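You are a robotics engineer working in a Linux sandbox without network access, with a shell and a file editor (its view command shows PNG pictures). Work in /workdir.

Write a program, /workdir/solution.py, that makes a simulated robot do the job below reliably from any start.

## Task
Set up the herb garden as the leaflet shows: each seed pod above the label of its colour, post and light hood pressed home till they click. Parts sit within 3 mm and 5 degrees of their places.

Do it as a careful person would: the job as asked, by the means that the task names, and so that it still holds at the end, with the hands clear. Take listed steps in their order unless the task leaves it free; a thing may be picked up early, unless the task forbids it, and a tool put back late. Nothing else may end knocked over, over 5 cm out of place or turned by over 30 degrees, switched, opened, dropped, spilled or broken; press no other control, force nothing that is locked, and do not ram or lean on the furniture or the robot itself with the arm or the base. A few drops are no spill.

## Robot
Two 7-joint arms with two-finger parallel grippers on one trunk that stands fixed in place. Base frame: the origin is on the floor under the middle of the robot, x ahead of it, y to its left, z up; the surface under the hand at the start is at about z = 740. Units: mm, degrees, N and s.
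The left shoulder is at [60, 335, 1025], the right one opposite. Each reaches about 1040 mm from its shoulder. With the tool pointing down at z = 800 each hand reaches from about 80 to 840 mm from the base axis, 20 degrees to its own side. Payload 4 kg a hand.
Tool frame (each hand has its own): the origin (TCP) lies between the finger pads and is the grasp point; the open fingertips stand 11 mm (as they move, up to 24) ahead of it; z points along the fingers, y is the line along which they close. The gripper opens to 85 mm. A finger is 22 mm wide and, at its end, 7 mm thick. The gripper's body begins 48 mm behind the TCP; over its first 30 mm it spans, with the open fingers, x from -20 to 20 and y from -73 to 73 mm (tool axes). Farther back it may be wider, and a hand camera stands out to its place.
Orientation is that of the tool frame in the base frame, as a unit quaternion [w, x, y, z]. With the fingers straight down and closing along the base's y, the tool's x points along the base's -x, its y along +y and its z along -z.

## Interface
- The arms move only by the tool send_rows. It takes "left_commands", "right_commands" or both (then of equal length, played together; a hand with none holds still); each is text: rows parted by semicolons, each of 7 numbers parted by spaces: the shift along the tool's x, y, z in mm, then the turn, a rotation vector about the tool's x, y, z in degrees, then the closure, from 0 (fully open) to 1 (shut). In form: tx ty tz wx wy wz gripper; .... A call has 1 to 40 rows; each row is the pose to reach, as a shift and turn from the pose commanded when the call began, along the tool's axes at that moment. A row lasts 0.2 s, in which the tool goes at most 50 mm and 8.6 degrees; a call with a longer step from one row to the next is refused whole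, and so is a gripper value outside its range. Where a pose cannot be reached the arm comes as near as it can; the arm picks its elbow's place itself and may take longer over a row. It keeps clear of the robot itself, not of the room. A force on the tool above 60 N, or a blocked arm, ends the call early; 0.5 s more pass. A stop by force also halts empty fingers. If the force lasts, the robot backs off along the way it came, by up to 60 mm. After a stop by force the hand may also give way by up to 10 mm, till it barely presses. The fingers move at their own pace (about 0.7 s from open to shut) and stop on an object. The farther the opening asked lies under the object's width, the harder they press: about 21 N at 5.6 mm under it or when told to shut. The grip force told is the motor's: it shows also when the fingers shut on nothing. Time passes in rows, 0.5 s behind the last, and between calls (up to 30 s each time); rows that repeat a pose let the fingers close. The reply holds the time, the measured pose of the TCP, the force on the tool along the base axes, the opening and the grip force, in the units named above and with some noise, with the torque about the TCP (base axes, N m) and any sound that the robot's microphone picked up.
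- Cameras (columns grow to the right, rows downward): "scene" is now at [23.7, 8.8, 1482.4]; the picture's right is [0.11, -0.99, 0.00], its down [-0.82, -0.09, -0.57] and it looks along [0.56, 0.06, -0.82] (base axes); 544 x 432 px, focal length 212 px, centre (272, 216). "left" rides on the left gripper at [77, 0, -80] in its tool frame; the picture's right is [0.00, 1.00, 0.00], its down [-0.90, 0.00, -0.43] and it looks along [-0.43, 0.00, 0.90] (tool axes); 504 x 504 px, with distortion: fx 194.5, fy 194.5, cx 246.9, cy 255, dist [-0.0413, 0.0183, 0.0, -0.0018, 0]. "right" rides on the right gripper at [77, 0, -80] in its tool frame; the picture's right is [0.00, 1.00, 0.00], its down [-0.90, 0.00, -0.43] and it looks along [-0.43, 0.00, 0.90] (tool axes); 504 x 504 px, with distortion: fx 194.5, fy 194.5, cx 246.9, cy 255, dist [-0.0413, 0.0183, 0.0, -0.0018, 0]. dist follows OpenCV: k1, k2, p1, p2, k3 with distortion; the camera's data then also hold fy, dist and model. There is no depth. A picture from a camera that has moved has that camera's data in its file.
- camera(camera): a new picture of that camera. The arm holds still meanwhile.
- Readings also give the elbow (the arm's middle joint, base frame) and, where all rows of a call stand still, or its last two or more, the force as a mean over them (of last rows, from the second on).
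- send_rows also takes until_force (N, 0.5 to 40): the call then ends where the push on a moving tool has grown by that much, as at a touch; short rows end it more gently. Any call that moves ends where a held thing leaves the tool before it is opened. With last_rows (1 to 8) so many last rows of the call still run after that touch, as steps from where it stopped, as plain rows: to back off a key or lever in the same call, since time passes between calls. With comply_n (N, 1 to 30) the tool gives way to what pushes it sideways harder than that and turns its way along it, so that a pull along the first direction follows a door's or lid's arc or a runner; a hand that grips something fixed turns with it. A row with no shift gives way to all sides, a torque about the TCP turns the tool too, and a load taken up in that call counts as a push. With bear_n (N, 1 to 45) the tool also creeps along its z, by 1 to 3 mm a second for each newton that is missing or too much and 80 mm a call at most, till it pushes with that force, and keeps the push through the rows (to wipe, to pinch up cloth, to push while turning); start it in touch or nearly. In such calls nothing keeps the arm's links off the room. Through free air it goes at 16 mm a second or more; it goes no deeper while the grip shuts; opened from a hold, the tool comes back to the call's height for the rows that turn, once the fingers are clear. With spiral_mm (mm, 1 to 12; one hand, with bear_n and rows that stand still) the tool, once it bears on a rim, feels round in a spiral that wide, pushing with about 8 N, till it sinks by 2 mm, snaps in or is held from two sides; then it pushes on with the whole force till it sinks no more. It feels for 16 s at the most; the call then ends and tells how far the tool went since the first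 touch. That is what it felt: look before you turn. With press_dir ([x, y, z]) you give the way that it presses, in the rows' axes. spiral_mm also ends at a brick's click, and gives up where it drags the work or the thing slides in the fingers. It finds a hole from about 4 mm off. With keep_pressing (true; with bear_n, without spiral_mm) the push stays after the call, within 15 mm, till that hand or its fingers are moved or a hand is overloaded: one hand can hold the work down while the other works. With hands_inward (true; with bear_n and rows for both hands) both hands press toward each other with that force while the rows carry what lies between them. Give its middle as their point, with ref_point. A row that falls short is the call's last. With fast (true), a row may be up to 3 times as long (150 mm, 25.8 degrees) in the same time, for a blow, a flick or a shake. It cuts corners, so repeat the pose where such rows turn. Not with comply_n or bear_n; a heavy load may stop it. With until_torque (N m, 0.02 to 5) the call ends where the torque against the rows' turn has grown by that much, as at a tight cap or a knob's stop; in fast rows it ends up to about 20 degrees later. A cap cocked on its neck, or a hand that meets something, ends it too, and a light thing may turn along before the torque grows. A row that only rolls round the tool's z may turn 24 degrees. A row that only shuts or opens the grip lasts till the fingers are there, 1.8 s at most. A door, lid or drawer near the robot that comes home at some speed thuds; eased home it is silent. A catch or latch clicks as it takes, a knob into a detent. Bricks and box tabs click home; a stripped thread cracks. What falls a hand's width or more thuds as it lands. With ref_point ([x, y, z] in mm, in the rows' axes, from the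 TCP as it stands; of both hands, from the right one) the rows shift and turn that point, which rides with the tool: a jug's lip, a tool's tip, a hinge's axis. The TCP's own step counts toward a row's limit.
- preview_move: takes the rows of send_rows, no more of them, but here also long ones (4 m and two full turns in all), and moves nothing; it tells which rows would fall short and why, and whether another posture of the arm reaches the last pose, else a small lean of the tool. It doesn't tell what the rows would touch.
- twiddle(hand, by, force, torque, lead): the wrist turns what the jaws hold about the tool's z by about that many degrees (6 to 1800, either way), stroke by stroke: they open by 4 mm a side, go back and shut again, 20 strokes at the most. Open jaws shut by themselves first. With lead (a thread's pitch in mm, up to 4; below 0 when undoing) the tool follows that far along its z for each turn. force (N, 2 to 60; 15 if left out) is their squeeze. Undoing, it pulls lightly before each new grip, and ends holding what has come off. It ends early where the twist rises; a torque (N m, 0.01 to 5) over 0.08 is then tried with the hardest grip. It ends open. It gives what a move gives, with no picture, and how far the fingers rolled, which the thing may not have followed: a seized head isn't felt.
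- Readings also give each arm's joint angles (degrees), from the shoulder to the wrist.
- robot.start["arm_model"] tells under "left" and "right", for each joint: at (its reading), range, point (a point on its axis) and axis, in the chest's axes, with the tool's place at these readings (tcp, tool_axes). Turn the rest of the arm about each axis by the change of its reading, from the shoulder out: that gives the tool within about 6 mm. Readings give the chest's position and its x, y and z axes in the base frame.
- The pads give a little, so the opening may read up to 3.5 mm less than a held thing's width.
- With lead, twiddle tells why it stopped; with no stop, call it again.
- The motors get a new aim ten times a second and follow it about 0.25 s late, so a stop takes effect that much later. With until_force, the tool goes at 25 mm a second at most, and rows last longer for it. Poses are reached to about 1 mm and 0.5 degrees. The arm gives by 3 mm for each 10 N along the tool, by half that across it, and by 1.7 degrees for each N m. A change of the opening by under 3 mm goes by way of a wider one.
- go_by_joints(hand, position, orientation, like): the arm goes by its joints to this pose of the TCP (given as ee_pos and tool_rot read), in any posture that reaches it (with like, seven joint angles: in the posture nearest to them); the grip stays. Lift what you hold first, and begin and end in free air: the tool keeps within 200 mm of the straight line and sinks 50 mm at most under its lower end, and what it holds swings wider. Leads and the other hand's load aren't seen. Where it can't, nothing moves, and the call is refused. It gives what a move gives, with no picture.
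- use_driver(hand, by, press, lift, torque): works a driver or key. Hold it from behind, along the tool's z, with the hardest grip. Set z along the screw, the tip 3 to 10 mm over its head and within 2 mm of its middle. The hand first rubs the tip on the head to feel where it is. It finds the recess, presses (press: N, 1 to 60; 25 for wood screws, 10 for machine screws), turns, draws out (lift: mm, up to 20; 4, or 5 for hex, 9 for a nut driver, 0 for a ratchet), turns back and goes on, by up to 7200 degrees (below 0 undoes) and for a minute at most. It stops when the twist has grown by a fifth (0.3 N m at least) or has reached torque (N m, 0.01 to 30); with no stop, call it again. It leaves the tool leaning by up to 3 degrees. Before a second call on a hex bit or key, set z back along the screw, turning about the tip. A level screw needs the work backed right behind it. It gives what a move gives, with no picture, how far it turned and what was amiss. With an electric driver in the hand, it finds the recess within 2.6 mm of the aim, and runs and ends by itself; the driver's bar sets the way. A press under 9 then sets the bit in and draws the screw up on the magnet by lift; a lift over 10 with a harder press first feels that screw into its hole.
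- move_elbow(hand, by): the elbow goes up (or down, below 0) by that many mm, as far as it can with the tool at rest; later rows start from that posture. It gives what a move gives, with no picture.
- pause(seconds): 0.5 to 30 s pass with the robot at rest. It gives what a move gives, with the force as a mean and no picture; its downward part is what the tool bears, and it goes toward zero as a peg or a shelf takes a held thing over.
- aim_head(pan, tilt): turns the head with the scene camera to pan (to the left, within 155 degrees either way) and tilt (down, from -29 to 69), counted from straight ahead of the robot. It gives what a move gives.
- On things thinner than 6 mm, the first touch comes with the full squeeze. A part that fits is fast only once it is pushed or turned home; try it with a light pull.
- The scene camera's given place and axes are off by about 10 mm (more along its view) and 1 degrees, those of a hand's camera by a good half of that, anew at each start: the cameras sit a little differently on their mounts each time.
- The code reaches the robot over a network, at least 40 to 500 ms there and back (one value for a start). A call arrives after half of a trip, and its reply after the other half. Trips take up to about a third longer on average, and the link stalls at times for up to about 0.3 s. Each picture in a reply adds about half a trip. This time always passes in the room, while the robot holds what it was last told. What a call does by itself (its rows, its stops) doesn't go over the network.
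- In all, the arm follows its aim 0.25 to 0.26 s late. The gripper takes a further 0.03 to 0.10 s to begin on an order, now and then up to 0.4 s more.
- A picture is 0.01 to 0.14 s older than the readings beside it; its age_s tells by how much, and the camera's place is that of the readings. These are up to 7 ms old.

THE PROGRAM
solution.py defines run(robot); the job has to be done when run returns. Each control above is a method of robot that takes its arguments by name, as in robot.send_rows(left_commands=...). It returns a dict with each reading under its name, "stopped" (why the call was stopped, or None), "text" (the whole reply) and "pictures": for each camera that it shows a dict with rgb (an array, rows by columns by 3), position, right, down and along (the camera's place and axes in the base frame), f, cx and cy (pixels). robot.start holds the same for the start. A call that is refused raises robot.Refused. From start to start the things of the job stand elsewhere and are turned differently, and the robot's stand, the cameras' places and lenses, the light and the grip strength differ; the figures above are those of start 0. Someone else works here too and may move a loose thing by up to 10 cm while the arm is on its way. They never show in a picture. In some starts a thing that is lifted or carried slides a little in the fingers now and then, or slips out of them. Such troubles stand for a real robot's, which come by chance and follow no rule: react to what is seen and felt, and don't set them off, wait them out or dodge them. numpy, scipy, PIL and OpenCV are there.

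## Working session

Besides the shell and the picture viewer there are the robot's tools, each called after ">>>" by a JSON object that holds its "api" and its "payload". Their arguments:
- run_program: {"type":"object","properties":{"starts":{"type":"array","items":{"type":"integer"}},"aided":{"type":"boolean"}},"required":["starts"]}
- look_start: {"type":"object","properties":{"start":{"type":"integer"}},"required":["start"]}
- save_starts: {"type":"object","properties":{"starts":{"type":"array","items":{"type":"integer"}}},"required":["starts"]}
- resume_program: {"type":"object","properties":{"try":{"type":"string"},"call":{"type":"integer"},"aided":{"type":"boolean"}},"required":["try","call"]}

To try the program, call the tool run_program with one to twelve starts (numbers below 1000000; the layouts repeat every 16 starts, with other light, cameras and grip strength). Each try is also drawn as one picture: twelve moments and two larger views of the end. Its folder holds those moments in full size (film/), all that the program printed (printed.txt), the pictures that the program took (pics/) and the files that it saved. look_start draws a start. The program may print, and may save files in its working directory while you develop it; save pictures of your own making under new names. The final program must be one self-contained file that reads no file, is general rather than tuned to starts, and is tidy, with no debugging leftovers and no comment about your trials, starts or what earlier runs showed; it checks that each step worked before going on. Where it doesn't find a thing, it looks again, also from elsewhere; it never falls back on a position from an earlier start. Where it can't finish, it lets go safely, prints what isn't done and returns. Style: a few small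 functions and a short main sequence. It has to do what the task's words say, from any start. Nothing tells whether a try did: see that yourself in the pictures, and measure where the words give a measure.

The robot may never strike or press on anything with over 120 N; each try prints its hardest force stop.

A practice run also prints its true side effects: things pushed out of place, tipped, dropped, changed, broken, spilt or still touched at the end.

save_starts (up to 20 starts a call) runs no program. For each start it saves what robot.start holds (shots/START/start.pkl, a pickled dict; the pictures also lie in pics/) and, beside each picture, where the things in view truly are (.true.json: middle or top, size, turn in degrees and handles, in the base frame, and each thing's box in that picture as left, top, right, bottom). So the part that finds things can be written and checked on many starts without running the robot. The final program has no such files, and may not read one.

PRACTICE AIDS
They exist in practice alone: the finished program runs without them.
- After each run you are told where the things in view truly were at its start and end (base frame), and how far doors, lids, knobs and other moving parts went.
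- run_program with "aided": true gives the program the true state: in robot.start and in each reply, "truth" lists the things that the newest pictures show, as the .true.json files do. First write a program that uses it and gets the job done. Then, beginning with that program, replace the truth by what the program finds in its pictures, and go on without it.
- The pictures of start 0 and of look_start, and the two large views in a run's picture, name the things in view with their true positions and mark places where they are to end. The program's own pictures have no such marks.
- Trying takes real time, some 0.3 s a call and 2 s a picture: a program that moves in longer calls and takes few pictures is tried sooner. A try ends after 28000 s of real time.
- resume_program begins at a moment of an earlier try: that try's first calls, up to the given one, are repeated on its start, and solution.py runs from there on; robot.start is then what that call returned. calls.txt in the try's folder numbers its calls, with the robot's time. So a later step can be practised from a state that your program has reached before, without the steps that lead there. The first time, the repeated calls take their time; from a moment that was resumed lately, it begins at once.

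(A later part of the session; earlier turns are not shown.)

```bash
cd /workdir; cat src/d_view.py src/e_fit.py src/f_find.py
```

```text
# ---------------------------------------------------------------- pictures

class View:
    """One picture of a hand camera."""

    def __init__(self, arm, picture):
        self.arm, self.picture, self.tool = arm, picture, arm.pose
        u, _, v = np.linalg.svd(np.c_[picture["right"], picture["down"], picture["along"]])
        self.mount = pose(*picture["position"])
        self.mount[:3, :3] = u @ v
        self.rgb = np.asarray(picture["rgb"], np.float32) + 1
        self.fingers = [apply(self.tool, piece) for piece in finger_pieces(arm.opening)]

    @property
    def frame(self):
        return self.mount @ pose(*self.arm.camera_fix)

    def project(self, points):
        lens = self.picture
        k1, k2, p1, p2, k3 = lens["dist"]
        q = apply(inv(self.frame), points)
        x, y = (np.clip(q[..., i] / np.maximum(q[..., 2], 1e-3), -4, 4) for i in (0, 1))
        r = x * x + y * y
        g = 1 + r * (k1 + r * (k2 + r * k3))
        return np.stack([lens["f"] * (x * g + 2 * p1 * x * y + p2 * (r + 2 * x * x)) + lens["cx"] - 0.5,
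                         lens["fy"] * (y * g + p1 * (r + 2 * y * y) + 2 * p2 * x * y) + lens["cy"] - 0.5], -1)

    def cover(self, pieces, margin):
        """Mask of the pixels on or near these convex pieces."""
        mask = np.zeros(self.rgb.shape[:2], np.uint8)
        for piece in pieces:
            cv2.fillConvexPoly(mask, cv2.convexHull(np.round(self.project(piece)).astype(np.int32)), 1)
        return cv2.dilate(mask, np.ones((2 * margin + 1,) * 2, np.uint8)) > 0

    def lookup(self, image, points):
        """The picture's values where these points show, and whether they are in sight."""
        uv = self.project(points)
        at = np.moveaxis(uv[..., ::-1], -1, 0)
        return map_coordinates(image, at, order=1), map_coordinates(self.open, at, order=0)

    @cached_property
    def open(self):
        mask = np.zeros(self.rgb.shape[:2], bool)
        mask[4:-4, 4:-4] = True
        return mask & ~self.cover(self.fingers, 3)

    @cached_property
    def balanced(self):
        """The picture with the table made grey."""
        return self.rgb / np.float32(np.exp([0, *self.arm.wood[:2]]))

    @cached_property
    def logs(self):
        r, g, b = np.log(cv2.GaussianBlur(self.rgb, (0, 0), 0.8)).transpose(2, 0, 1)
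        return np.stack([g - r, b - r, (r + g + b) / 3])

    @cached_property
    def tint(self):
        """Log of green over red, blue over red and brightness, all 0 on the bare table."""
        return self.logs - self.arm.wood[:, None, None]

    def shows(self, colour, points):
        """For each point: whether it shows this colour, and whether it is in sight."""
        low, high = np.reshape(TINTS[colour], (2, 3, 1, 1))
        value, seen = self.lookup(1.0 * ((self.tint > low) & (self.tint < high)).all(0), points)
        return value * seen, seen


def grid(xs, ys, zs):
    return np.stack(np.meshgrid(xs, ys, zs, indexing="ij"), -1).squeeze()


def wood_colour(views):
    """The commonest colour on the table."""
    table = grid(np.arange(320, 780, 8), np.arange(-400, 600, 8), [TABLE])
    samples = np.hstack([[value[seen] for value, seen in (view.lookup(layer, table) for layer in view.logs)]
                         for view in views])
    colour = np.percentile(samples, 35, axis=1)
    for _ in range(4):
        colour = np.median(samples[:, (abs(samples[:2].T - colour[:2]) < 0.05).all(1)], axis=1)
    return colour


class Clutter:
    """Room taken by things that are not part of the job: leaflets, walls, other kits."""
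    LOW, STEP = np.array([420.0, -600.0, TABLE + 8]), 8.0

    def __init__(self, views, known):
        cells = self.LOW + self.STEP * grid(range(85), range(175), range(14))
        votes, free = np.zeros(cells.shape[:3]), np.zeros(cells.shape[:3], bool)
        for view in views:
            a, b, _ = view.tint
            other = cv2.dilate(((abs(a) > 0.045) | (abs(b) > 0.075)).astype(np.uint8), np.ones((3, 3))) > 0
            taken, seen = view.lookup(1.0 * (other & ~view.cover(known, 7)), cells)
            votes += seen
            free |= seen & (taken < 0.5)
        self.taken = ~free & (votes > 0)
        self.taken = np.logical_and.accumulate(maximum_filter(self.taken, (3, 3, 1)), axis=2) & self.taken
        self.field = distance_transform_edt(~self.taken, self.STEP) - distance_transform_edt(self.taken, self.STEP) / 2

    def room(self, points):
        """Distance of each point from the clutter; what stands tall is taken to go on upward."""
        at = (np.asarray(points) - self.LOW) / self.STEP
        return map_coordinates(self.field, np.c_[at[:, :2], at[:, 2].clip(0, 13)].T, order=1, cval=199) - 2

# ---------------------------------------------------------------- measuring

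# How far a thing may be from where it is thought to be: x, y, z (mm), yaw, pitch, roll (degrees).
CAMERA_PLAY = (3.5, 3.5, 7.0, 0.5, 0.5, 0.5)
STANDING = (10.0, 10.0, 0.05, 10.0, 0.01, 0.01)
IN_HAND = (1.0, 0.5, 1.5, 0.01, 1.0, 0.01)


def silhouette(eye, outline, T):
    """Points along the silhouette as seen from `eye`, and the outward normal of the sight cone at each."""
    cones, points, normals = [], [], []
    for piece in (*outline.pieces, *outline.beside):
        rays = apply(T, piece) - eye
        ahead = rays.mean(0)
        across = np.cross(ahead, [0.6, 0.8, 0.0])
        flat = rays @ np.c_[across, np.cross(ahead, across) / np.linalg.norm(ahead)] / (rays @ ahead)[:, None]
        corners = rays[cv2.convexHull(np.float32(flat * 1000), returnPoints=False)[:, 0]]
        after = np.roll(corners, -1, 0)
        outward = np.cross(after, corners)
        outward /= np.linalg.norm(outward, axis=1)[:, None] + 1e-9
        ends = np.cumsum(np.linalg.norm(after - corners, axis=1))
        along = np.arange(0.7, ends[-1], 1.5)
        side = np.searchsorted(ends, along)
        back = (ends[side] - along) / np.diff(ends, prepend=0)[side]
        points.append(after[side] + back[:, None] * (corners - after)[side])
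        normals.append(outward[side])
        cones.append(outward)
    keep = []
    for k, rays in enumerate(points):
        outside = [(rays @ cone.T).max(1) > 0 for j, cone in enumerate(cones) if j != k]
        keep.append(np.all([flag != outline.hole for flag in outside] + [np.full(len(rays), k < len(outline.pieces))], axis=0))
    keep = np.concatenate(keep)
    return np.vstack(points)[keep] + eye, np.vstack(normals)[keep]


def find_edges(view, outline, T, reach, visible, floor=0):
    """Looks across the silhouette for its edge.

    Gives the points, the outward gradient (pixels per mm) and how many pixels the edge
    lies outside of each, NaN where there is none.
    """
    points, normals = silhouette(view.frame[:3, 3], outline, T)
    uv = view.project(points)
    travelled = np.cumsum(np.linalg.norm(np.diff(uv, axis=0, prepend=uv[:1]), axis=1))
    keep = (np.diff(travelled // 2.5, prepend=-1) > 0) & map_coordinates(visible, uv.T[::-1], order=0)
    keep &= points[:, 2] > floor
    points, normals, uv = points[keep], normals[keep], uv[keep]
    sight = points - view.frame[:3, 3]
    tangent = view.project(points + np.cross(sight, normals) / np.linalg.norm(sight, axis=1)[:, None] * 0.1) - uv
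    outward = tangent[:, ::-1] * [1, -1] / np.linalg.norm(tangent, axis=1)[:, None]
    scale = ((view.project(points + 0.1 * normals) - uv) * outward).sum(1) * 10
    outward *= np.sign(scale)[:, None]
    if not len(points):
        return points, normals, scale
    steps = np.arange(-reach - 2, reach + 2.01, 0.25)
    where = np.float32(uv[:, None] + steps[:, None] * outward[:, None])
    colours = cv2.remap(view.balanced, where[..., 0], where[..., 1], cv2.INTER_CUBIC, None, cv2.BORDER_REPLICATE)
    profile = colours @ np.atleast_2d(MIXES[outline.mix]).T / colours.mean((1, 2), keepdims=True)
    slope = (gaussian_filter1d(profile, 3, axis=1, order=1, mode="nearest") * (4 if outline.hole else -4)).max(2)
    peaks = (slope > np.roll(slope, 1, 1)) & (slope >= np.roll(slope, -1, 1)) & (abs(steps) <= reach)
    merit = np.where(peaks & (slope > 0.07), slope * np.exp(-0.5 * (steps / reach) ** 2), 0)
    best = merit.argmax(1)
    return points, normals * abs(scale)[:, None], np.where(merit.max(1) > 0, steps[best], np.nan)


def lever(frame, points, gradient):
    """Change of each edge (pixels) per mm and degree that the points move in `frame`."""
    pull, arm = gradient @ frame[:3, :3], apply(inv(frame), points)
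    return np.c_[pull, np.radians(np.cross(arm, pull)[:, ::-1])]


def fit(views, parts, play, hiding=(), pivot=None, arms=(), reaches=(6, 4, 2, 2), floor=0):
    """Moves the parts, within `play` (mm and degrees about a level frame or `pivot`), onto their edges.

    The cameras of `arms` are corrected along with them. Gives for each part the share of its
    silhouette that was found.
    """
    movers = list(parts) + list(arms)
    spread = np.concatenate([play] * len(parts) + [CAMERA_PLAY] * len(arms))
    moved = np.concatenate([np.zeros(6)] * len(parts) + [arm.camera_fix for arm in arms])
    frames = [pose(*part.middle) if pivot is None else pivot for part in parts]
    starts = [inv(frame) @ part.T for frame, part in zip(frames, parts)]
    visible = [view.open & ~view.cover(hiding, 2) for view in views]
    for reach in reaches:
        rows, offsets, owners = [], [], []
        for (view, mask), (k, part) in product(zip(views, visible), enumerate(parts)):
            for outline in part.kind.outlines:
                points, gradient, offset = find_edges(view, outline, part.T, reach, mask, floor)
                block = np.zeros((len(points), len(movers), 6))
                block[:, k] = lever(frames[k] @ pose(*moved[6 * k:6 * k + 3]), points, gradient)
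                if view.arm in arms:
                    block[:, movers.index(view.arm)] = -lever(view.frame, points, gradient)
                rows.append(block.reshape(len(points), moved.size) * spread)
                offsets.append(offset)
                owners.append(np.full(len(points), k))
        offsets, owners = np.concatenate(offsets), np.concatenate(owners)
        found = ~np.isnan(offsets)
        A, b, step = np.vstack(rows)[found], offsets[found], np.zeros(moved.size)
        for width in (reach / 2, reach / 3, reach / 5, reach / 5):
            weighted = A.T / (1 + ((b - A @ step) / width) ** 2)
            step = np.linalg.solve(weighted @ A + np.eye(moved.size), weighted @ b - moved / spread)
        moved += step * spread
        for k, part in enumerate(parts):
            part.T = frames[k] @ pose(*moved[6 * k:6 * k + 6]) @ starts[k]
        for k, arm in enumerate(arms, len(parts)):
            arm.camera_fix = moved[6 * k:6 * k + 6].copy()
    hits = owners[found][abs(b - A @ step) < 1.0]
    return np.bincount(hits, minlength=len(parts)) / (np.bincount(owners, minlength=len(parts)) + 4)


def play_of(part):
    """How a part on the table may have moved; a round one that stands has no turn to find."""
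    return (10.0, 10.0, 0.05, 0.01, 0.01, 0.01) if part.kind.turns == ANY and abs(part.T[2, 2]) > 0.99 else STANDING


# ---------------------------------------------------------------- finding

def patches(views, mark, z, count):
    """Where a patch of this colour and size shows best at height z: x, y and turn."""
    colour, half_x, half_y, _ = mark
    cells = grid(np.arange(240, 1100, 4), np.arange(-600, 760, 4), [z])
    hits, seen = np.sum([view.shows(colour, cells) for view in views], axis=0)
    share = hits / (seen + 1.0)
    steps = 4 * np.arange(-(half_x // 4) - 5, half_x // 4 + 6)
    turns, scores = range(0, 180, 3) if half_x > half_y else (0,), []
    for turn in turns:
        local = abs(grid(steps, steps, [0]) @ pose(yaw=turn)[:3, :2]) - [half_x - 12, half_y - 12]
        outside = np.linalg.norm(local.clip(0), axis=2) - 12
        patch, ring = outside < -1, (outside > 3) & (outside < 11)
        scores.append(cv2.filter2D(share, -1, patch / patch.sum() - ring / ring.sum()))
    best, turn = np.max(scores, axis=0), np.argmax(scores, axis=0)
    peaks = sorted(zip(*np.nonzero((best == maximum_filter(best, 9)) & (best > 0.12))), key=lambda at: -best[at])
    return [(*cells[at][:2], turns[turn[at]], best[at]) for at in peaks[:count]]


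def resting(name, pitch, roll, level):
    """The pose of a part that lies this way on this level."""
    T = pose(pitch=pitch, roll=roll)
    return raised(T, level - Part(name, T).foot)


def pieces_above(parts, level):
    return [piece for part in parts for piece in part.pieces if piece[:, 2].max() > level + 3]


def best_lie(views, name, x, y, turn, rest, hiding=()):
    """Fits a part with its mark near x, y in every turn; gives the best one and its support."""
    kind = KINDS[name]
    mark = apply(rest, [0, 0, kind.mark[3]])
    spinning = kind.turns == ANY and abs(rest[2, 2]) > 0.99
    yaws = (0, 180) if kind.mark[1] > kind.mark[2] else (0,) if spinning else ANY[::2]
    tries = [Part(name, pose(x, y, 0, turn + yaw) @ pose(*-mark[:2]) @ rest) for yaw in yaws]
    support = fit(views, tries, STANDING, hiding, reaches=(7, 4, 3, 2))
    return support.max(), tries[support.argmax()]


def candidates(views, name, count, known, level=TABLE, lies=((0, 0),)):
    """Places where a part of this kind may rest on this level, each with its merit."""
    mark = KINDS[name].mark
    for rest in (resting(name, *lie, level) for lie in lies):
        z = apply(rest, [0, 0, mark[3]])[2]
        for x, y, turn, clearness in patches(views, mark, z, count + 4):
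            if room([[x, y, z]], known)[0] > 2:
                support, part = best_lie(views, name, x, y, turn, rest, pieces_above(known, max(level, z - 35)))
                yield support * clearness ** 0.5, part


def read_labels(views, garden):
    """The colours of the labels on the tank's front, in the order of the holes, if they are plain."""
    spots = np.array([[apply(garden, (u + du, -50, z)) for du in (-12, 0, 12) for z in (45, 50, 55)] for u in HOLES])
    facing = [view for view in views if apply(inv(garden), view.frame[:3, 3])[1] < -65]
    votes = {colour: sum((view.shows(colour, spots)[0].mean(1) for view in facing), np.zeros(4)) for colour in COLOURS}
    second, best = sorted((sum(votes[colour][i] for i, colour in enumerate(order)), order)
                          for order in permutations(COLOURS))[-2:]
    return best[1] if best[0] - second[0] > 0.8 else None
```

```bash
cd /workdir; cat src/g_plan.py src/z_main.py
```

```text
# ---------------------------------------------------------------- planning

@dataclass
class Plan:
    cost: float
    arm: Arm = None
    grasp: np.ndarray = None     # the tool's pose on the part
    width: float = 0.0
    start: np.ndarray = None
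    goal: np.ndarray = None


def top_grasps(kind):
    """Grasps from above: cost, pose on the part and width."""
    for tilt, (x, y, heading, width) in product((0, 10, -10, 20, -20, 30, 40, 50), kind.grasps):
        height = max(kind.grip, 12 + abs(tilt) / 6)
        grasp = tool((x, y, height), heading, tilt) @ pose(z=9 - fingertip(width))
        yield (tilt / 35) ** 2 + 2 * (x != 0), grasp, width


def side_grasps(kind):
    """Grasps from all sides and by its ends, for a part that has fallen over."""
    width, length = kind.grasps[0][3], kind.blocks[0][-1]
    for shift, tilt, height in product((0, 4, -4), range(-180, 180, 10), (kind.grip - 3, kind.grip - 12)):
        yield abs(shift) / 10, tool((0, 0, height), 0, tilt) @ pose(x=shift, z=7 - fingertip(width)), width
    for side, tilt in product((90, -90), range(-180, 180, 30)):
        yield 1, pose(z=length / 2, roll=side) @ tool((0, 0, 0), 0, tilt) @ pose(z=6 - fingertip(length)), length


def approach_cost(arm, T, width, level, others, clutter):
    """Cost of coming down to T and leaving again; infinite where that can't be done."""
    if abs(T[2, 1]) > 0.17 or arm.strain(T) == np.inf or apply(T, hand_points(width))[:, 2].min() < level + 1.5:
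        return np.inf
    knee, top = (arm.way_up(T, clutter) * 2)[:2]
    strain = max(arm.strain(stop) for stop in (T, raised(T, 50), knee, top))
    if strain == np.inf:
        return strain
    low, middle, high = (apply(stop, hand_points(width + 12)) for stop in (T, knee, top))
    points = np.vstack([low, 0.5 * low + 0.5 * middle, middle, 0.7 * middle + 0.3 * high, 0.3 * middle + 0.7 * high])
    free = min(room(points[points[:, 2] < 960], others).min(), clutter.room(points).min() + 6)
    return np.inf if free < 3 else strain + 5 * max(1 - free / 22, 0) ** 2


def plan_move(arms, part, grasps, goals, others, clutter):
    """The easiest way to take a part to one of the goals, which come with their costs."""
    best = Plan(np.inf)
    starts = [part.T @ pose(yaw=turn) for turn in (ANY if part.kind.turns == ANY else (0,))]
    around_start, around_goal = ([other for other in others if not other.bears(T)] for T in (part.T, goals[0][1]))
    for (cost, grasp, width), arm in product(grasps, arms):
        if cost >= best.cost:
            continue
        picks = [(cost + approach_cost(arm, T @ grasp, width, part.foot, around_start, clutter), T) for T in starts]
        picks = [pick for pick in picks if pick[0] < best.cost]
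        places = [(extra + approach_cost(arm, T @ grasp, width, TABLE, around_goal, clutter), T)
                  for extra, T in goals if picks and cost + extra < best.cost]
        for (first, start), (second, goal) in product(picks, places):
            turn = wrap(stance(start @ grasp)[0] - stance(goal @ grasp)[0])
            if first + second + (turn / 180) ** 2 < best.cost:
                best = Plan(first + second + (turn / 180) ** 2, arm, grasp, width, start, goal)
    return best


def between(arm, A, B):
    """Poses from A to B, turning so that the camera never faces the shoulder."""
    ends = []
    for T in (A, B):
        heading, tilt = stance(T)
        outward = np.degrees(np.arctan2(*(T[:3, 3] - arm.shoulder)[1::-1]))
        ends.append([*T[:2, 3], min(A[2, 3], B[2, 3]), outward + wrap(heading - outward), tilt])
    count = int((abs(np.diff(ends, axis=0)) / [18, 18, 1, 5, 5]).max()) + 2
    return [tool(row[:3], *row[3:]) for row in np.linspace(*ends, count)]


def low_way(arm, end, load, others, clutter):
    """A way from the hand's pose to `end` that clears everything by a finger's width and no more."""
    points = np.vstack([hand_points(45), load])
    tight = min(15, *(clutter.room(apply(T, points)).min() - 4 for T in (arm.aim, end)))

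    def lift(T):
        for height in range(0, 330, 15):
            at = apply(raised(T, height), points)
            if (arm.strain(raised(T, height)) < np.inf and at[:, 2].min() > TABLE + 15
                    and clutter.room(at).min() > tight and room(at, others).min() > 15):
                return height
        return np.inf

    for first, last in sorted(product((0, 70, 140, 210), (0, 70)), key=sum):
        stops = [arm.aim, arm.drawn_in(arm.aim, first), arm.drawn_in(end, last), end]
        way = [T for A, B in zip(stops, stops[1:]) for T in between(arm, A, B)[:-1]] + [end]
        heights = maximum_filter([T[2, 3] + lift(T) for T in way], 3)
        if heights.max() < np.inf:
            return [raised(T, z - T[2, 3]) for T, z in zip(way, heights)] + [end]
    raise Trouble("there is no free way to carry it")


def run(robot):
    job, tries = Job(robot), Counter()
    while job.undone() and tries[len(job.placed)] < TRIES:
        tries[len(job.placed)] += 1
        try:
            job.advance()
        except (Trouble, robot.Refused) as trouble:
            job.doubt = trouble
    job.make_way(None)
    if job.undone():
        print(f"Not done ({job.doubt}):", ", ".join(name for name, *_ in job.undone()))
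```

```bash
cd /workdir; cat src/h_job.py
```

```text
# ---------------------------------------------------------------- the job

# Places to look from: x, y, heading and tilt of the hand.
LOOKOUTS = {"right": ((520, -40, 40, 10), (600, -130, -30, 15), (640, -270, -5, 20), (400, -300, -20, 5)),
            "left": ((520, 100, -50, 10), (700, 330, 5, 25), (560, 400, 70, 10), (380, 250, -10, 5))}
NUDGES = [(0, 0), (0, 0)] + [(r * np.cos(a), r * np.sin(a)) for r in (1.0, 1.9) for a in 2.5 * np.arange(5) + r]
SMALL = (*COLOURS, "pot", "dome")


class Job:
    def __init__(self, robot):
        self.arms = [Arm(robot, side) for side in LOOKOUTS]
        self.first_views = [View(arm, robot.start["pictures"][arm.side]) for arm in self.arms]
        self.garden = self.clutter = self.labels = self.stand = None
        self.loose, self.placed = [], []
        self.surveys, self.doubt = 0, "nothing has been looked at"

    # ---- what is where

    def steps(self):
        """Every part with its seat on the garden, in the leaflet's order."""
        rows = [zip(names, HOLES, [0] * 4) for names in (["pot"] * 4, self.labels or COLOURS, ["dome"] * 4)]
        return [("deck", 0, 0), *(step for row in rows for step in row), ("post", 0, SOCKET), ("hood", 0, 0)]

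    def undone(self):
        return [step for step in self.steps() if step not in self.placed]

    def seated(self, step):
        name, x, y = step
        return Part(name, self.garden @ pose(x, y, KINDS[name].seat))

    def built(self):
        return [Part("tank", self.garden), *map(self.seated, self.placed)]

    def others(self, part=None):
        return [other for other in (*self.built(), self.stand, *self.loose) if other is not part]

    def survey(self):
        """Looks over the table with both hands, from new angles each time, and finds all the parts."""
        views, self.first_views = self.first_views, []
        swerve = (0, -1, 1)[self.surveys % 3]
        self.surveys += 1
        for arm in self.arms:
            self.make_way(arm)
            arm.open(85)
            for x, y, heading, tilt in LOOKOUTS[arm.side]:
                arm.swing(tool((x - 15 * abs(swerve), y + 20 * swerve, TRAVEL), heading + 15 * swerve, tilt))
                views.append(arm.look())
        if self.clutter is None:
            self.calibrate(views)
        self.find_garden(views)
        self.find_loose(views)
        if self.clutter is None:
            if self.missing():
                raise Trouble(f"not to be seen: {', '.join(self.missing())}")
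            self.stand = Part("stand", raised(self.nearest("post").T, -6))
            self.clutter = Clutter(views, pieces_above(self.others(), TABLE))
        if self.labels is None:
            self.labels = read_labels(views, self.garden) or self.look_at_labels(views)
        self.doubt = None

    def calibrate(self, views):
        """Takes the table's colour and corrects the cameras' places, on more and more of the parts."""
        for arm in self.arms:
            arm.wood = wood_colour([view for view in views if view.arm is arm])
        for names in (("deck", "tank"), ("deck", "tank", "hood"), ("deck", "tank", "hood", *COLOURS, "pot")):
            parts = []
            for name in names:
                count = 4 if name == "pot" else 1
                parts += self.best(candidates(views, name, count, parts), 0)[:count]
            fit(views, parts, STANDING, arms=self.arms, reaches=(8, 6, 4, 3, 2, 2))

    def look_at_labels(self, views):
        """Takes the camera round to the tank's front until the labels can be read."""
        def cost(option):
            arm, T = option
            eye = apply(inv(self.garden) @ T, [77, 0, -80])
            return approach_cost(arm, T, 73, TABLE, self.others(), self.clutter) + abs(eye[1] + 190) / 40

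        for u in (0, -70, 70):
            options = [(arm, tool(apply(self.garden, (u, y, 200)), heading, tilt)) for arm in self.arms
                       for y in (-50, -80, -110) for heading in ANY for tilt in (0, 15)]
            arm, T = min(options, key=cost)
            if cost((arm, T)) < np.inf:
                self.come_over(arm, T, 73)
                views.append(arm.look())
                if labels := read_labels(views, self.garden):
                    return labels
        raise Trouble("the labels can't be read")

    def best(self, found, least=0.18):
        """The likely ones of the parts found, best first and one for each place."""
        parts = []
        for merit, part in sorted(found, key=lambda entry: -entry[0]):
            known_other = self.clutter and self.clutter.room([part.middle])[0] < -1
            if merit > least and not known_other and room([part.middle], parts)[0] > 4:
                parts.append(part)
        return parts

    def find_garden(self, views):
        name, level = ("deck", TABLE + KINDS["deck"].seat) if self.placed else ("tank", TABLE)
        found = list(candidates(views, name, 1, [], level))
        if self.garden is not None:
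            known = Part(name, raised(self.garden, level - TABLE))
            found.append((fit(views, [known], STANDING)[0], known))
        if not (likely := self.best(found)):
            raise Trouble("the tank is not to be seen")
        T = likely[0].T
        flip = 180 * (bool(self.placed) and T[:3, 0] @ self.garden[:3, 0] < 0)
        self.garden = pose(*T[:2, 3], TABLE, yaw_of(T) + flip)

    def find_loose(self, views):
        self.loose, fallen = [], self.clutter is not None
        for name in ("deck", "hood", "post", *SMALL):
            count = sum(step[0] == name for step in self.undone())
            kind, known = KINDS[name], self.built() + self.loose
            places = [(TABLE + 6 * (name == "post"), [(0, 0)])]
            if fallen:
                places += [(TABLE, kind.falls), (TABLE + 74, [(0, 0), *kind.falls]), (TABLE + kind.seat, [(0, 0)])]
            found = [(merit, part) for level, lies in places if count
                     for merit, part in candidates(views, name, count, known, level, lies)
                     if level < TABLE + 10 or any(other.bears(part.T) for other in self.built())]
            self.loose += self.best(found)[:count]

    def missing(self):
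        return Counter(step[0] for step in self.undone()) - Counter(part.name for part in self.loose)

    def look_in_seats(self):
        """Sees whether the part that is next has already come to sit in one of its places."""
        name = self.undone()[0][0]
        for step in (step for step in self.undone() if step[0] == name):
            seated = self.seated(step)
            there = [part for part in self.loose if part.name == name and gap(part.T, seated.T) < 8]
            if there or self.missing()[name]:
                others = [part for part in self.others() if part not in there]
                plan = plan_move(self.arms, seated, top_grasps(seated.kind), [(0, seated.T)], others, self.clutter)
                if plan.arm:
                    self.come_over(plan.arm, plan.start @ plan.grasp, plan.width)
                    if self.shows_seated(plan.arm, step):
                        self.loose = [part for part in self.loose if part not in there]
                        self.placed.append(step)

    def nearest(self, name):
        if not (parts := [part for part in self.loose if part.name == name]):
            raise Trouble(f"the {name} is not to be seen")
        return min(parts, key=lambda part: gap(part.T, self.garden))

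    def find_garden_again(self, view, held=()):
        """Measures the garden in a close picture."""
        tank, *placed = self.built()
        base = placed[0] if placed else tank
        hiding = [piece for part in (*placed[1:], *held) for piece in part.pieces]
        if fit([view], [base], (3, 3, 0.05, 1.5, 0.01, 0.01), hiding, reaches=(7, 4, 2, 2))[0] < 0.4:
            raise Trouble("the garden is not where it was")
        self.garden = pose(*base.T[:2, 3], TABLE, yaw_of(base.T))

    # ---- moving

    def make_way(self, arm):
        """Lifts both hands, and takes the other one aside."""
        for other in self.arms:
            other.rise(self.clutter)
            aside = tool((330, 400 * other.sign, 1030), 0, 0)
            if other is not arm and gap(other.pose, aside) > 30:
                other.swing(aside)

    def come_over(self, arm, T, width):
        """Goes up, across and down to a hand's width above T, opening for a part of this width."""
        self.make_way(arm)
        *knee, top = arm.way_up(T, self.clutter)
        arm.swing(top)
        arm.closure = 1 - (width + 12) / 85
        arm.go(*(stop for stop in knee if stop[2, 3] > T[2, 3] + 50), raised(T, 50))

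    def is_as_thought(self, part, view):
        """Tries the other ways a part may lie against a close picture, and keeps the best."""
        if part.name in ("deck", "hood"):
            return True
        lies = [(0, 0), *part.kind.falls * (self.surveys > 1)]
        x, y, _ = apply(part.T, [0, 0, part.kind.mark[3]])
        support, rival = max((best_lie([view], part.name, x, y, 0, resting(part.name, *lie, part.foot))
                              for lie in lies), key=lambda entry: entry[0])
        if support < max(fit([view], [part], play_of(part))[0] + 0.1, 0.55):
            return True
        part.T = rival.T
        return False

    def pick(self, part, plan):
        """Looks, goes round the part, looks again and grips it; gives its pose in the hand.

        Gives None where the first look shows that it needs another plan.
        """
        def measure(view, reaches=(7, 4, 2, 2)):
            before = part.T
            if fit([view], [part], play_of(part), reaches=reaches)[0] < 0.35:
                raise Trouble(f"the {part.name} is not where it was")
            return gap(part.T, before)

        arm, part.T = plan.arm, plan.start
        self.come_over(arm, part.T @ plan.grasp, plan.width)
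        view = arm.look()
        if not self.is_as_thought(part, view) or measure(view, (9, 5, 3, 2)) > 8:
            return None
        target = part.T @ plan.grasp
        if not arm.move(raised(target, 45), target, step=5, until_force=5) or measure(arm.look()) > 3.5:
            raise Trouble(f"the fingers did not get round the {part.name}")
        arm.shut(plan.width)
        if part.kind.clicks:     # the pads have squared it and set it between them
            hold = inv(plan.grasp @ untwist(twist(inv(part.T @ plan.grasp) @ arm.pose) * [1, 0, 1, 0, 1, 0]))
        else:
            measure(arm.look())
            hold = inv(arm.pose) @ part.T
        arm.go(raised(arm.aim, 50))
        return hold

    def carry(self, arm, part, hold, T):
        load = Part(part.name, hold).body
        arm.go(*low_way(arm, T @ inv(hold), load, self.others(part), self.clutter))

    def let_go(self, arm):
        if arm.give > 1.2:
            arm.move(raised(arm.aim, arm.give))
        arm.open(arm.held_width + 12)
        arm.go(raised(arm.aim, 55))

    def set_down(self, arm, part, hold, T):
        """Stands the held part on the table."""
        self.carry(arm, part, hold, raised(T, 45))
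        arm.move(raised(T @ inv(hold), 8))
        arm.move(raised(T @ inv(hold), -2), step=1, until_force=3)
        self.let_go(arm)
        part.T = T

    def aim_at(self, arm, step, hold, turn):
        """Measures the garden and the held part anew; gives the hand's pose with the part seated."""
        held = Part(step[0], arm.pose @ hold)
        if held.name != "hood":  # which hides the garden
            view, slid = arm.look(), Part(held.name, held.T)
            if held.name in SMALL and fit([view], [slid], IN_HAND, pivot=arm.pose, reaches=(5, 3, 2))[0] > 0.55:
                held = slid
            self.find_garden_again(view, [held])
        return self.seated(step).T @ pose(yaw=turn) @ inv(held.T) @ arm.pose

    def insert(self, arm, step, hold, turn):
        """Eases the held part into its seat, trying a little aside where it catches."""
        kind = KINDS[step[0]]
        arm.go(raised(self.aim_at(arm, step, hold, turn), kind.lead))
        force, pace, search = (15, 2.0, 1.7) if kind.clicks else (3, 1.3, 1.0)
        arm.clicked = False
        for nudge in search * np.array(NUDGES):
            seat = pose(*nudge) @ self.aim_at(arm, step, hold, turn)
            arm.move(raised(seat, kind.lead - 3), raised(seat, -1 - 0.4 * force), step=pace, until_force=force)
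            short = arm.pose[2, 3] - seat[2, 3]
            if short < kind.slack:
                return seat
            arm.go(raised(arm.aim, arm.give + max(kind.lead - short, 3)))
        raise Trouble(f"the {step[0]} does not go in")

    def press_home(self, arm, seat):
        """Presses harder where no click has come yet."""
        if not arm.clicked:
            arm.move(raised(arm.aim, (seat - arm.aim)[2, 3] - 10), step=2, until_force=20)
        if not arm.clicked and (arm.give < 2 or arm.pose[2, 3] - seat[2, 3] > 1.5):
            raise Trouble("it does not click home")

    def shows_seated(self, arm, step):
        """Whether the part of this step is seen to sit in its place, from here or from a little higher."""
        for height in (0, 25):
            arm.go(raised(arm.aim, height)) if height else None
            view, part = arm.look(), self.seated(step)
            if self.placed:
                self.find_garden_again(view, [part])
            part = self.seated(step)
            floor = TABLE + (68 if part.name in ("deck", "pot") else 90)
            support = fit([view], [part], (2, 2, 2, 1, 2, 2), floor=floor)[0]
            off = abs(part.middle - self.seated(step).middle)
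            if support > 0.52 and max(off) < 5 and (part.name != "deck" or off[2] < 1.7 and lean_of(part.T) < 2):
                return True
        return False

    def free_spots(self, part):
        """A few places on the table with room around them."""
        spots = grid(np.arange(440, 701, 20), np.arange(-320, 441, 20), [TABLE + 20]).reshape(-1, 3)
        free = np.minimum(room(spots, self.others(part)), self.clutter.room(spots)) - abs(spots[:, 0] - 580) / 20
        for _ in range(5):
            best = spots[free.argmax()]
            if free.max() > 45:
                yield best[:2]
            free[np.linalg.norm(spots - best, axis=1) < 110] = 0

    def put_aside(self, part):
        """Takes a part to a free spot, standing it up or at least turning it so that it can be."""
        spots, upright = list(self.free_spots(part)), lean_of(part.T) < 20
        goals = [(0, pose(x, y, TABLE, yaw)) for (x, y), yaw in product(spots, ANY)]
        if not upright:
            lying = resting(part.name, *part.kind.falls[0], TABLE)
            goals += [(6, pose(x, y, 0, yaw) @ lying) for (x, y), yaw in product(spots, (-90, -70, 70, 90))]
        grasps = top_grasps(part.kind) if upright else side_grasps(part.kind)
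        plan = plan_move(self.arms, part, grasps, goals, self.others(part), self.clutter)
        if plan.arm is None:
            raise Trouble(f"the {part.name} can't be gripped where it is")
        if (hold := self.pick(part, plan)) is not None:
            self.set_down(plan.arm, part, hold, plan.goal)

    def fit_in(self, part, step, plan):
        """Takes a part to its seat. Where it can't be seated it goes back on the table."""
        arm = plan.arm
        if part.name == "hood":
            self.come_over(arm, plan.goal @ plan.grasp, plan.width)
            self.find_garden_again(arm.look())
        if (hold := self.pick(part, plan)) is None:
            return
        try:
            self.carry(arm, part, hold, raised(plan.goal, part.kind.lead + 25))
            seat = self.insert(arm, step, hold, yaw_of(inv(self.garden) @ plan.goal))
            if part.kind.clicks:
                self.press_home(arm, seat)
            self.let_go(arm)
        except Trouble:
            if arm.held_width:
                arm.move(raised(arm.aim, 30))
                self.set_down(arm, part, hold, part.T)
            raise
        if not (self.shows_seated(arm, step) or part.kind.clicks):
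            raise Trouble(f"the {part.name} is not in its place")
        self.loose.remove(part)
        self.placed.append(step)

    def advance(self):
        """Does the next step of the leaflet, or what has to come before it."""
        if self.doubt:
            self.survey()
            self.look_in_seats()
            return
        step = self.undone()[0]
        part, plan = self.nearest(step[0]), Plan(np.inf)
        if lean_of(part.T) < 20:
            goals = [(0, self.seated(step).T @ pose(yaw=turn)) for turn in part.kind.turns]
            plan = plan_move(self.arms, part, top_grasps(part.kind), goals, self.others(part), self.clutter)
        if plan.arm:
            self.fit_in(part, step, plan)
        else:
            self.put_aside(part)
```

```bash
cd /workdir; cat dev/spy.py dev/drop.py dev/sum.sh dev/common.py dev/sv.py dev/show.py; ls runs | tr '\n' ' '
```

```text
import pickle, time, traceback
_log = open('log.txt', 'w')
def say(*a): print(*a, file=_log, flush=True)
class Spy:
    def __init__(s,robot): s.r=robot; s.start=robot.start; s.Refused=robot.Refused; s.f=open('spy.txt','w'); s.k=0; s.last=robot.start; s.truth=None; s.recent=[]
    def __getattr__(s,n):
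        def f(**k):
            s.k+=1
            try: r=getattr(s.r,n)(**k)
            except s.Refused as e: print(s.k,n,'REFUSED',e,file=s.f,flush=True); raise
            if n=='camera':
                d=dict(r); d['readings']={a:b for a,b in s.last.items() if a not in('pictures','truth')}; d['where']=[x.name for x in traceback.extract_stack()][-5:-2]; s.truth=r.get('truth'); s.recent.append(s.truth)
                pickle.dump(d,open(f'c{s.k:03d}.pkl','wb'))
            else:
                s.last=r; h=k.get('hand') or ('left' if 'left_commands' in k else 'right')
                print(s.k,n[:4],[x.name for x in traceback.extract_stack() if x.name not in('send','move','go','<genexpr>','f','g')][-1],r['t'],h,r[h+'_ee_pos'],'w',r[h+'_grip_width'],'F',r[h+'_ft_force'],np.round(r[h+'_joint angles']).astype(int).tolist(),(r['stopped'] or '')[:70],[l for l in r['text'].split('\n') if 'heard' in l] or '',file=s.f,flush=True)
            return r
        return f
HT={'tank':(18,70),'deck':(0,30),'pot':(0,39),'dome':(0,37),'post':(0,170),'hood':(31,24)}
def true_err(p):
    best=None
    for t in SPY.truth or []:
        w=t['name'].split(); n=w[0] if w[-1]=='pod' else w[-1]
        if n!=p.name or (n=='pot' and w[0]!='net'): continue
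        c,h=HT.get(n,(0,47)); e=apply(p.T,[0,c,h/2])-t['centre']
        if best is None or np.linalg.norm(e)<np.linalg.norm(best[:3]): best=np.r_[e,wrap(2*(yaw_of(p.T)-t['yaw']))/2*(p.kind.turns!=ANY),lean_of(p.T)-t['tilt']]
    return '' if best is None else f'err {best.round(1)}'
_fit=fit
def fit(views,parts,play,*a,**k):
    T0=parts[0].T; u=_fit(views,parts,play,*a,**k); who=traceback.extract_stack()[-2].name
    if who!='best_lie': say('   ',SPY.k,who,parts[0].name,u.round(2),'d',(parts[0].T-T0)[:3,3].round(1),round(yaw_of(inv(T0)@parts[0].T),1),true_err(parts[0]))
    return u
def hook(cls,name,after=None,before=None):
    old=getattr(cls,name)
    def g(*a,**k):
        if before: before(*a)
        try: r=old(*a,**k)
        except Trouble as e:
            if name=='advance': say('! TROUBLE',name,e,'call',SPY.k)
            raise
        if after: after(r,*a)
        return r
    setattr(cls,name,g)
hook(Job,'survey',lambda r,j:say('survey',SPY.k,j.labels,j.garden[:2,3].round(1),round(yaw_of(j.garden)),[(p.name,*p.middle.round().astype(int).tolist(),int(lean_of(p.T))) for p in j.loose],[a.camera_fix.round(1).tolist() for a in j.arms]))
hook(Job,'advance',before=lambda j:j.doubt or say('STEP',j.undone()[0],'call',SPY.k))
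hook(Job,'put_aside',before=lambda j,p:say('! aside',p.name,'call',SPY.k))
hook(Job,'pick',before=lambda j,p,q:say('  plan',round(q.cost,2),q.arm.side,p.T[:2,3].round(),stance(q.start@q.grasp).round(),stance(q.goal@q.grasp).round(),'w',q.width))
hook(Job,'insert',lambda r,j,arm,*a:say('  in',round(arm.pose[2,3]-r[2,3],1),'n',SPY.aims-1,'call',SPY.k),before=lambda *a:setattr(SPY,'aims',0))
hook(Job,'aim_at',before=lambda *a:setattr(SPY,'aims',SPY.aims+1))
hook(Job,'press_home',lambda r,j,arm,s:say('  pressed',round(arm.pose[2,3]-s[2,3],1),arm.clicked))
TRIES=12
hook(Job,'aim_at',lambda r,j,arm,st,hold,t:KINDS[st[0]].clicks and st[0]=='post' and say('   held',true_err(Part(st[0],arm.pose@hold))))
_run=run
def run(robot):
    global SPY
    np.set_printoptions(suppress=True,linewidth=250); SPY=Spy(robot); t=time.process_time(); _run(SPY); say('END',SPY.k,SPY.last['t'],'cpu',round(time.process_time()-t))

DROP={'armed':False,'n':Counter()}
_send=Arm.send
def send(self,rows,**o):
    if DROP['armed'] and len(rows)>3:
        DROP['armed']=False; i=int(DROP['rng'].integers(0,len(rows)-2)); rows=rows[:i+4]
        w=self.held_width; self.held_width=None
        text=";".join(" ".join(f"{v:.3f}" for v in (*twist(inv(self.aim) @ T), 1.0 if k<i else 0.0)) for k,T in enumerate(rows))
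        self.note(self.robot.send_rows(**{f"{self.side}_commands": text}),rows[-1]); self.closure=0.0
        raise Trouble(f'DROP at {rows[i][:3,3].round()}')
    return _send(self,rows,**o)
Arm.send=send
_carry=Job.carry
def carry(self,arm,part,hold,T):
    if 'rng' not in DROP: DROP['rng']=np.random.default_rng(int(abs(self.garden[0,3]*1000)))
    k=len(self.placed)
    if traceback.extract_stack()[-2].name=='fit_in' and DROP['n'][k]<PLAN(part.name)[0] and DROP['rng'].random()<PLAN(part.name)[1]:
        DROP['n'][k]+=1; DROP['armed']=True
    return _carry(self,arm,part,hold,T)
Job.carry=carry
def truths():
    seen={}
    for r in SPY.recent[-8:]:
        for t in r or []: seen[t['name'],tuple(t['centre'])]=t
    return [(t['name'][-9:],t['centre'],t['yaw'],t['tilt']) for t in seen.values() if t['tilt']>2 and t['name'].split()[-1] in('pod','pot','dome','deck','post','hood')]
hook(Job,'find_loose',lambda r,j,v:j.clutter and say('! tilted',truths(),'found',[(p.name,p.middle.round().tolist(),int(lean_of(p.T))) for p in j.loose if lean_of(p.T)>2 or p.foot>750],'missing',dict(j.missing())))
for d in "$@"; do echo "== $d"; grep -E "^STEP|^!|^END|  in |pressed" $d/log.txt | sed -E "s/STEP \('([a-z]+)'.*call ([0-9]+)/|\1@\2/; s/  in (-?[0-9.]+) n ([0-9]+).*/\1x\2/; s/TROUBLE advance //" | sed -E "s,\.0,,g" | tr '\n' ' '; echo; grep -v '^$' $d/printed.txt | tail -4 | cut -c1-200; done
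import pickle,glob,sys,json,time,os
for f in sorted(glob.glob('/workdir/src/[a-y]_*.py')): exec(compile(open(f).read(),f,'exec'))
class Rb: pass
def arms_for(start):
    rb=Rb(); rb.start=start; return {s:Arm(rb,s) for s in('left','right')}
def view_of(r,arms):
    side,pic=list(r['pictures'].items())[0]; a=arms[side]
    if 'readings' in r: a.reading=r['readings']
    return View(a,pic)
def survey(s):
    L=pickle.load(open(f'/workdir/runs/010_start{s}/survey.pkl','rb')); arms=arms_for(pickle.load(open(f'/workdir/shots/{s}/start.pkl','rb')))
    tr={}
    for r in L:
        for t in r['truth']: tr[t['name'],tuple(t['centre'])]=t
    return arms,[view_of(r,arms) for r in L[:9]],list(tr.values())
def sheet(ims,f,cols):
    h=max(i.shape[0] for i in ims); w=max(i.shape[1] for i in ims); W=np.zeros((h*((len(ims)+cols-1)//cols),w*cols,3),np.uint8)
    for i,m in enumerate(ims):
        m=np.clip(m,0,255); W[i//cols*h:i//cols*h+m.shape[0],i%cols*w:i%cols*w+m.shape[1]]=m if m.ndim==3 else m[...,None]
    cv2.imwrite('/workdir/dev/'+f,W[...,::-1])
HT={'tank':(18,70),'deck':(0,30),'pot':(0,39),'dome':(0,37),'post':(0,170),'hood':(31,24)}
def truth_parts(tr):
    out=[]
    for t in tr:
        w=t['name'].split(); n=w[0] if w[-1]=='pod' else w[-1]
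        if n not in KINDS or (n=='pot' and w[0]!='net'): continue
        c,h=HT.get(n,(0,47)); T=pose(*t['centre'],t['yaw'])@pose(0,-c,-h/2)
        if abs(T[2,3]-740)<1.1: T[2,3]=740
        p=Part(n,T); p.raw=t; out.append(p)
    return out
def run_pics(d):
    s=int(d.split('start')[-1]); st=pickle.load(open(f'/workdir/shots/{s}/start.pkl','rb')); arms=arms_for(st)
    V=[View(a,st['pictures'][k]) for k,a in arms.items()]; F=sorted(glob.glob(d+'/p[0-9]*.pkl')); tr={}
    for f in F[:7]:
        r=pickle.load(open(f,'rb')); V.append(view_of(r,arms))
        for t in r['truth']: tr[t['name'],tuple(t['centre'])]=t
    return arms,V,list(tr.values()),F[7:]
def all_surveys():
    for s in (1,2,3,4,8,10,12,15): yield (s,*survey(s))
    for d in sorted(glob.glob('/workdir/runs/01[12]_*')): yield (int(d.split('start')[-1]),*run_pics(d)[:3])
def set_wood(arms,V):
    for a in arms.values(): a.wood=wood_colour([v for v in V if v.arm is a])
def overlay(v,parts,size=300,hiding=(),gain=1.4):
    Q=[];O=[]
    for p in parts:
        for o in p.kind.outlines:
            P,g,off=find_edges(v,o,p.T,2,v.open&~v.cover(hiding,2)); Q.append(v.project(P)); O.append(off)
    q=np.vstack(Q); O=np.concatenate(O)
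    if not len(q): return np.zeros((size,size,3))
    c=(q.min(0)+q.max(0))/2; h=(q.max(0)-q.min(0)).max()/2+10; k=size/2/h
    im=cv2.warpAffine(np.clip(v.rgb*gain*110/np.median(v.rgb[:300]),0,255).astype(np.uint8),np.array([[k,0,size/2-k*c[0]],[0,k,size/2-k*c[1]]]),(size,size),flags=cv2.INTER_CUBIC)
    for a,o in zip((q-c)*k+size/2,O): cv2.circle(im,tuple(np.round(a).astype(int)),1,(0,255,255) if abs(o)<1 else (255,0,255),-1)
    return im
def load_run(d,upto=9):
    """arms (calibrated as in the run), function k->(view,reply)"""
    import re
    F=sorted(glob.glob(d+'/c[0-9]*.pkl'),key=lambda f:int(f.split('/c')[-1][:-4])); R=[pickle.load(open(f,'rb')) for f in F[:8]]
    arms=arms_for(R[0]['readings']); V=[view_of(r,arms) for r in R]; set_wood(arms,V)
    l=[l for l in open(d+'/log.txt') if l.startswith('survey')][0]; fx=eval(l[l.rindex('[['):])
    arms['right'].camera_fix,arms['left'].camera_fix=np.array(fx[0]),np.array(fx[1])
    def get(k):
        r=pickle.load(open(f'{d}/c{k:03d}.pkl','rb')); return view_of(r,arms),r
    return arms,get
def aided_pics(pat):
    for d in sorted(glob.glob('/workdir/runs/01[12]_*')):
        s=int(d.split('start')[-1]); arms=arms_for(pickle.load(open(f'/workdir/shots/{s}/start.pkl','rb')))
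        for k,(f,w) in pickle.load(open(d+'/cal.pkl','rb')).items(): arms[k].camera_fix,arms[k].wood=f,w
        for f in sorted(glob.glob(f'{d}/p*_{pat}.pkl')):
            r=pickle.load(open(f,'rb')); yield s,view_of(r,arms),r
from common import *
np.set_printoptions(suppress=True,linewidth=220,precision=1)
LOOKOUTS.update(left=(),right=())
def job_for(arms,V):
    j=Job.__new__(Job); j.arms=[arms['right'],arms['left']]; j.garden=j.clutter=j.labels=j.stand=None; j.loose=[]; j.placed=[]; j.surveys=0
    j.first_views=list(V); j.make_way=lambda a:None
    def co(arm,T,w): j.note=(arm.side,T[:3,3].round(),stance(T).round(),apply(inv(j.garden)@T,[77,0,-80]).round()); raise Trouble('look')
    j.come_over=co; j.note=''
    for a in j.arms: a.open=lambda w:None
    try: j.survey()
    except Trouble as e:
        if str(e)!='look': raise
    del j.make_way,j.come_over
    for a in j.arms: del a.open
    return j
if __name__=='__main__':
  for s,arms,V,tr in all_surveys():
    if s%2!=int(sys.argv[1]): continue
    t0=time.time(); j=job_for(arms,V)
    P=truth_parts(tr); err=sorted([(round(min(gap(p.T,q.T)+(abs(wrap(len(p.kind.turns)*yaw_of(inv(p.T)@q.T)))/3 if len(p.kind.turns)<3 else 0) for q in j.others() if q.name==p.name),1).item(),p.name) for p in P])[-3:]
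    print(s,err,j.labels==COLOURS,j.note,round(time.time()-t0),flush=True)
    pickle.dump((j.garden,[(p.name,p.T) for p in j.loose],j.stand.T,j.clutter.taken,j.clutter.field,[(a.camera_fix,a.wood) for a in j.arms]),open(f'job{s}.pkl','wb'))
def saved_job(s):
    g,loose,stand,taken,field,cal=pickle.load(open(f'/workdir/dev/job{s}.pkl','rb'))
    arms=arms_for(pickle.load(open(f'/workdir/shots/{s}/start.pkl','rb')))
    j=Job.__new__(Job); j.arms=[arms['right'],arms['left']]; j.garden=g; j.labels=COLOURS; j.stand=Part('stand',stand); j.loose=[Part(*p) for p in loose]; j.placed=[]
    j.clutter=Clutter.__new__(Clutter); j.clutter.taken,j.clutter.field=taken,field
    return j
from common import *
import sys
ims=[]
for a in sys.argv[1:]:
    d,k=a.split(':'); d=glob.glob('/workdir/runs/'+d.replace('_','_start'))[0]
    r=pickle.load(open(f'{d}/c{int(k):03d}.pkl','rb')); im=list(r['pictures'].values())[0]['rgb']; im=np.clip(im*(130/np.median(im[:300])),0,255).astype(np.uint8).copy()
    cv2.putText(im,a,(5,495),0,.7,(255,255,0),2); ims.append(im)
sheet(ims,'a.png',min(3,len(ims)) if len(ims)!=4 else 2)
002_start1 003_start0 004_start0 005_start0 006_start0 007_start0 010_start1 010_start10 010_start12 010_start15 010_start2 010_start3 010_start4 010_start8 011_start17 011_start19 011_start23 011_start24 012_start32 012_start34 012_start36 012_start37 012_start38 012_start41 012_start42 012_start43 013_start48 013_start50 013_start53 013_start60 014_start53 015_start60 016_start60 017_start64 017_start65 017_start66 017_start67 017_start70 017_start71 017_start73 017_start75 018_start68 018_start69 018_start72 018_start74 018_start76 018_start77 018_start78 018_start79 
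```

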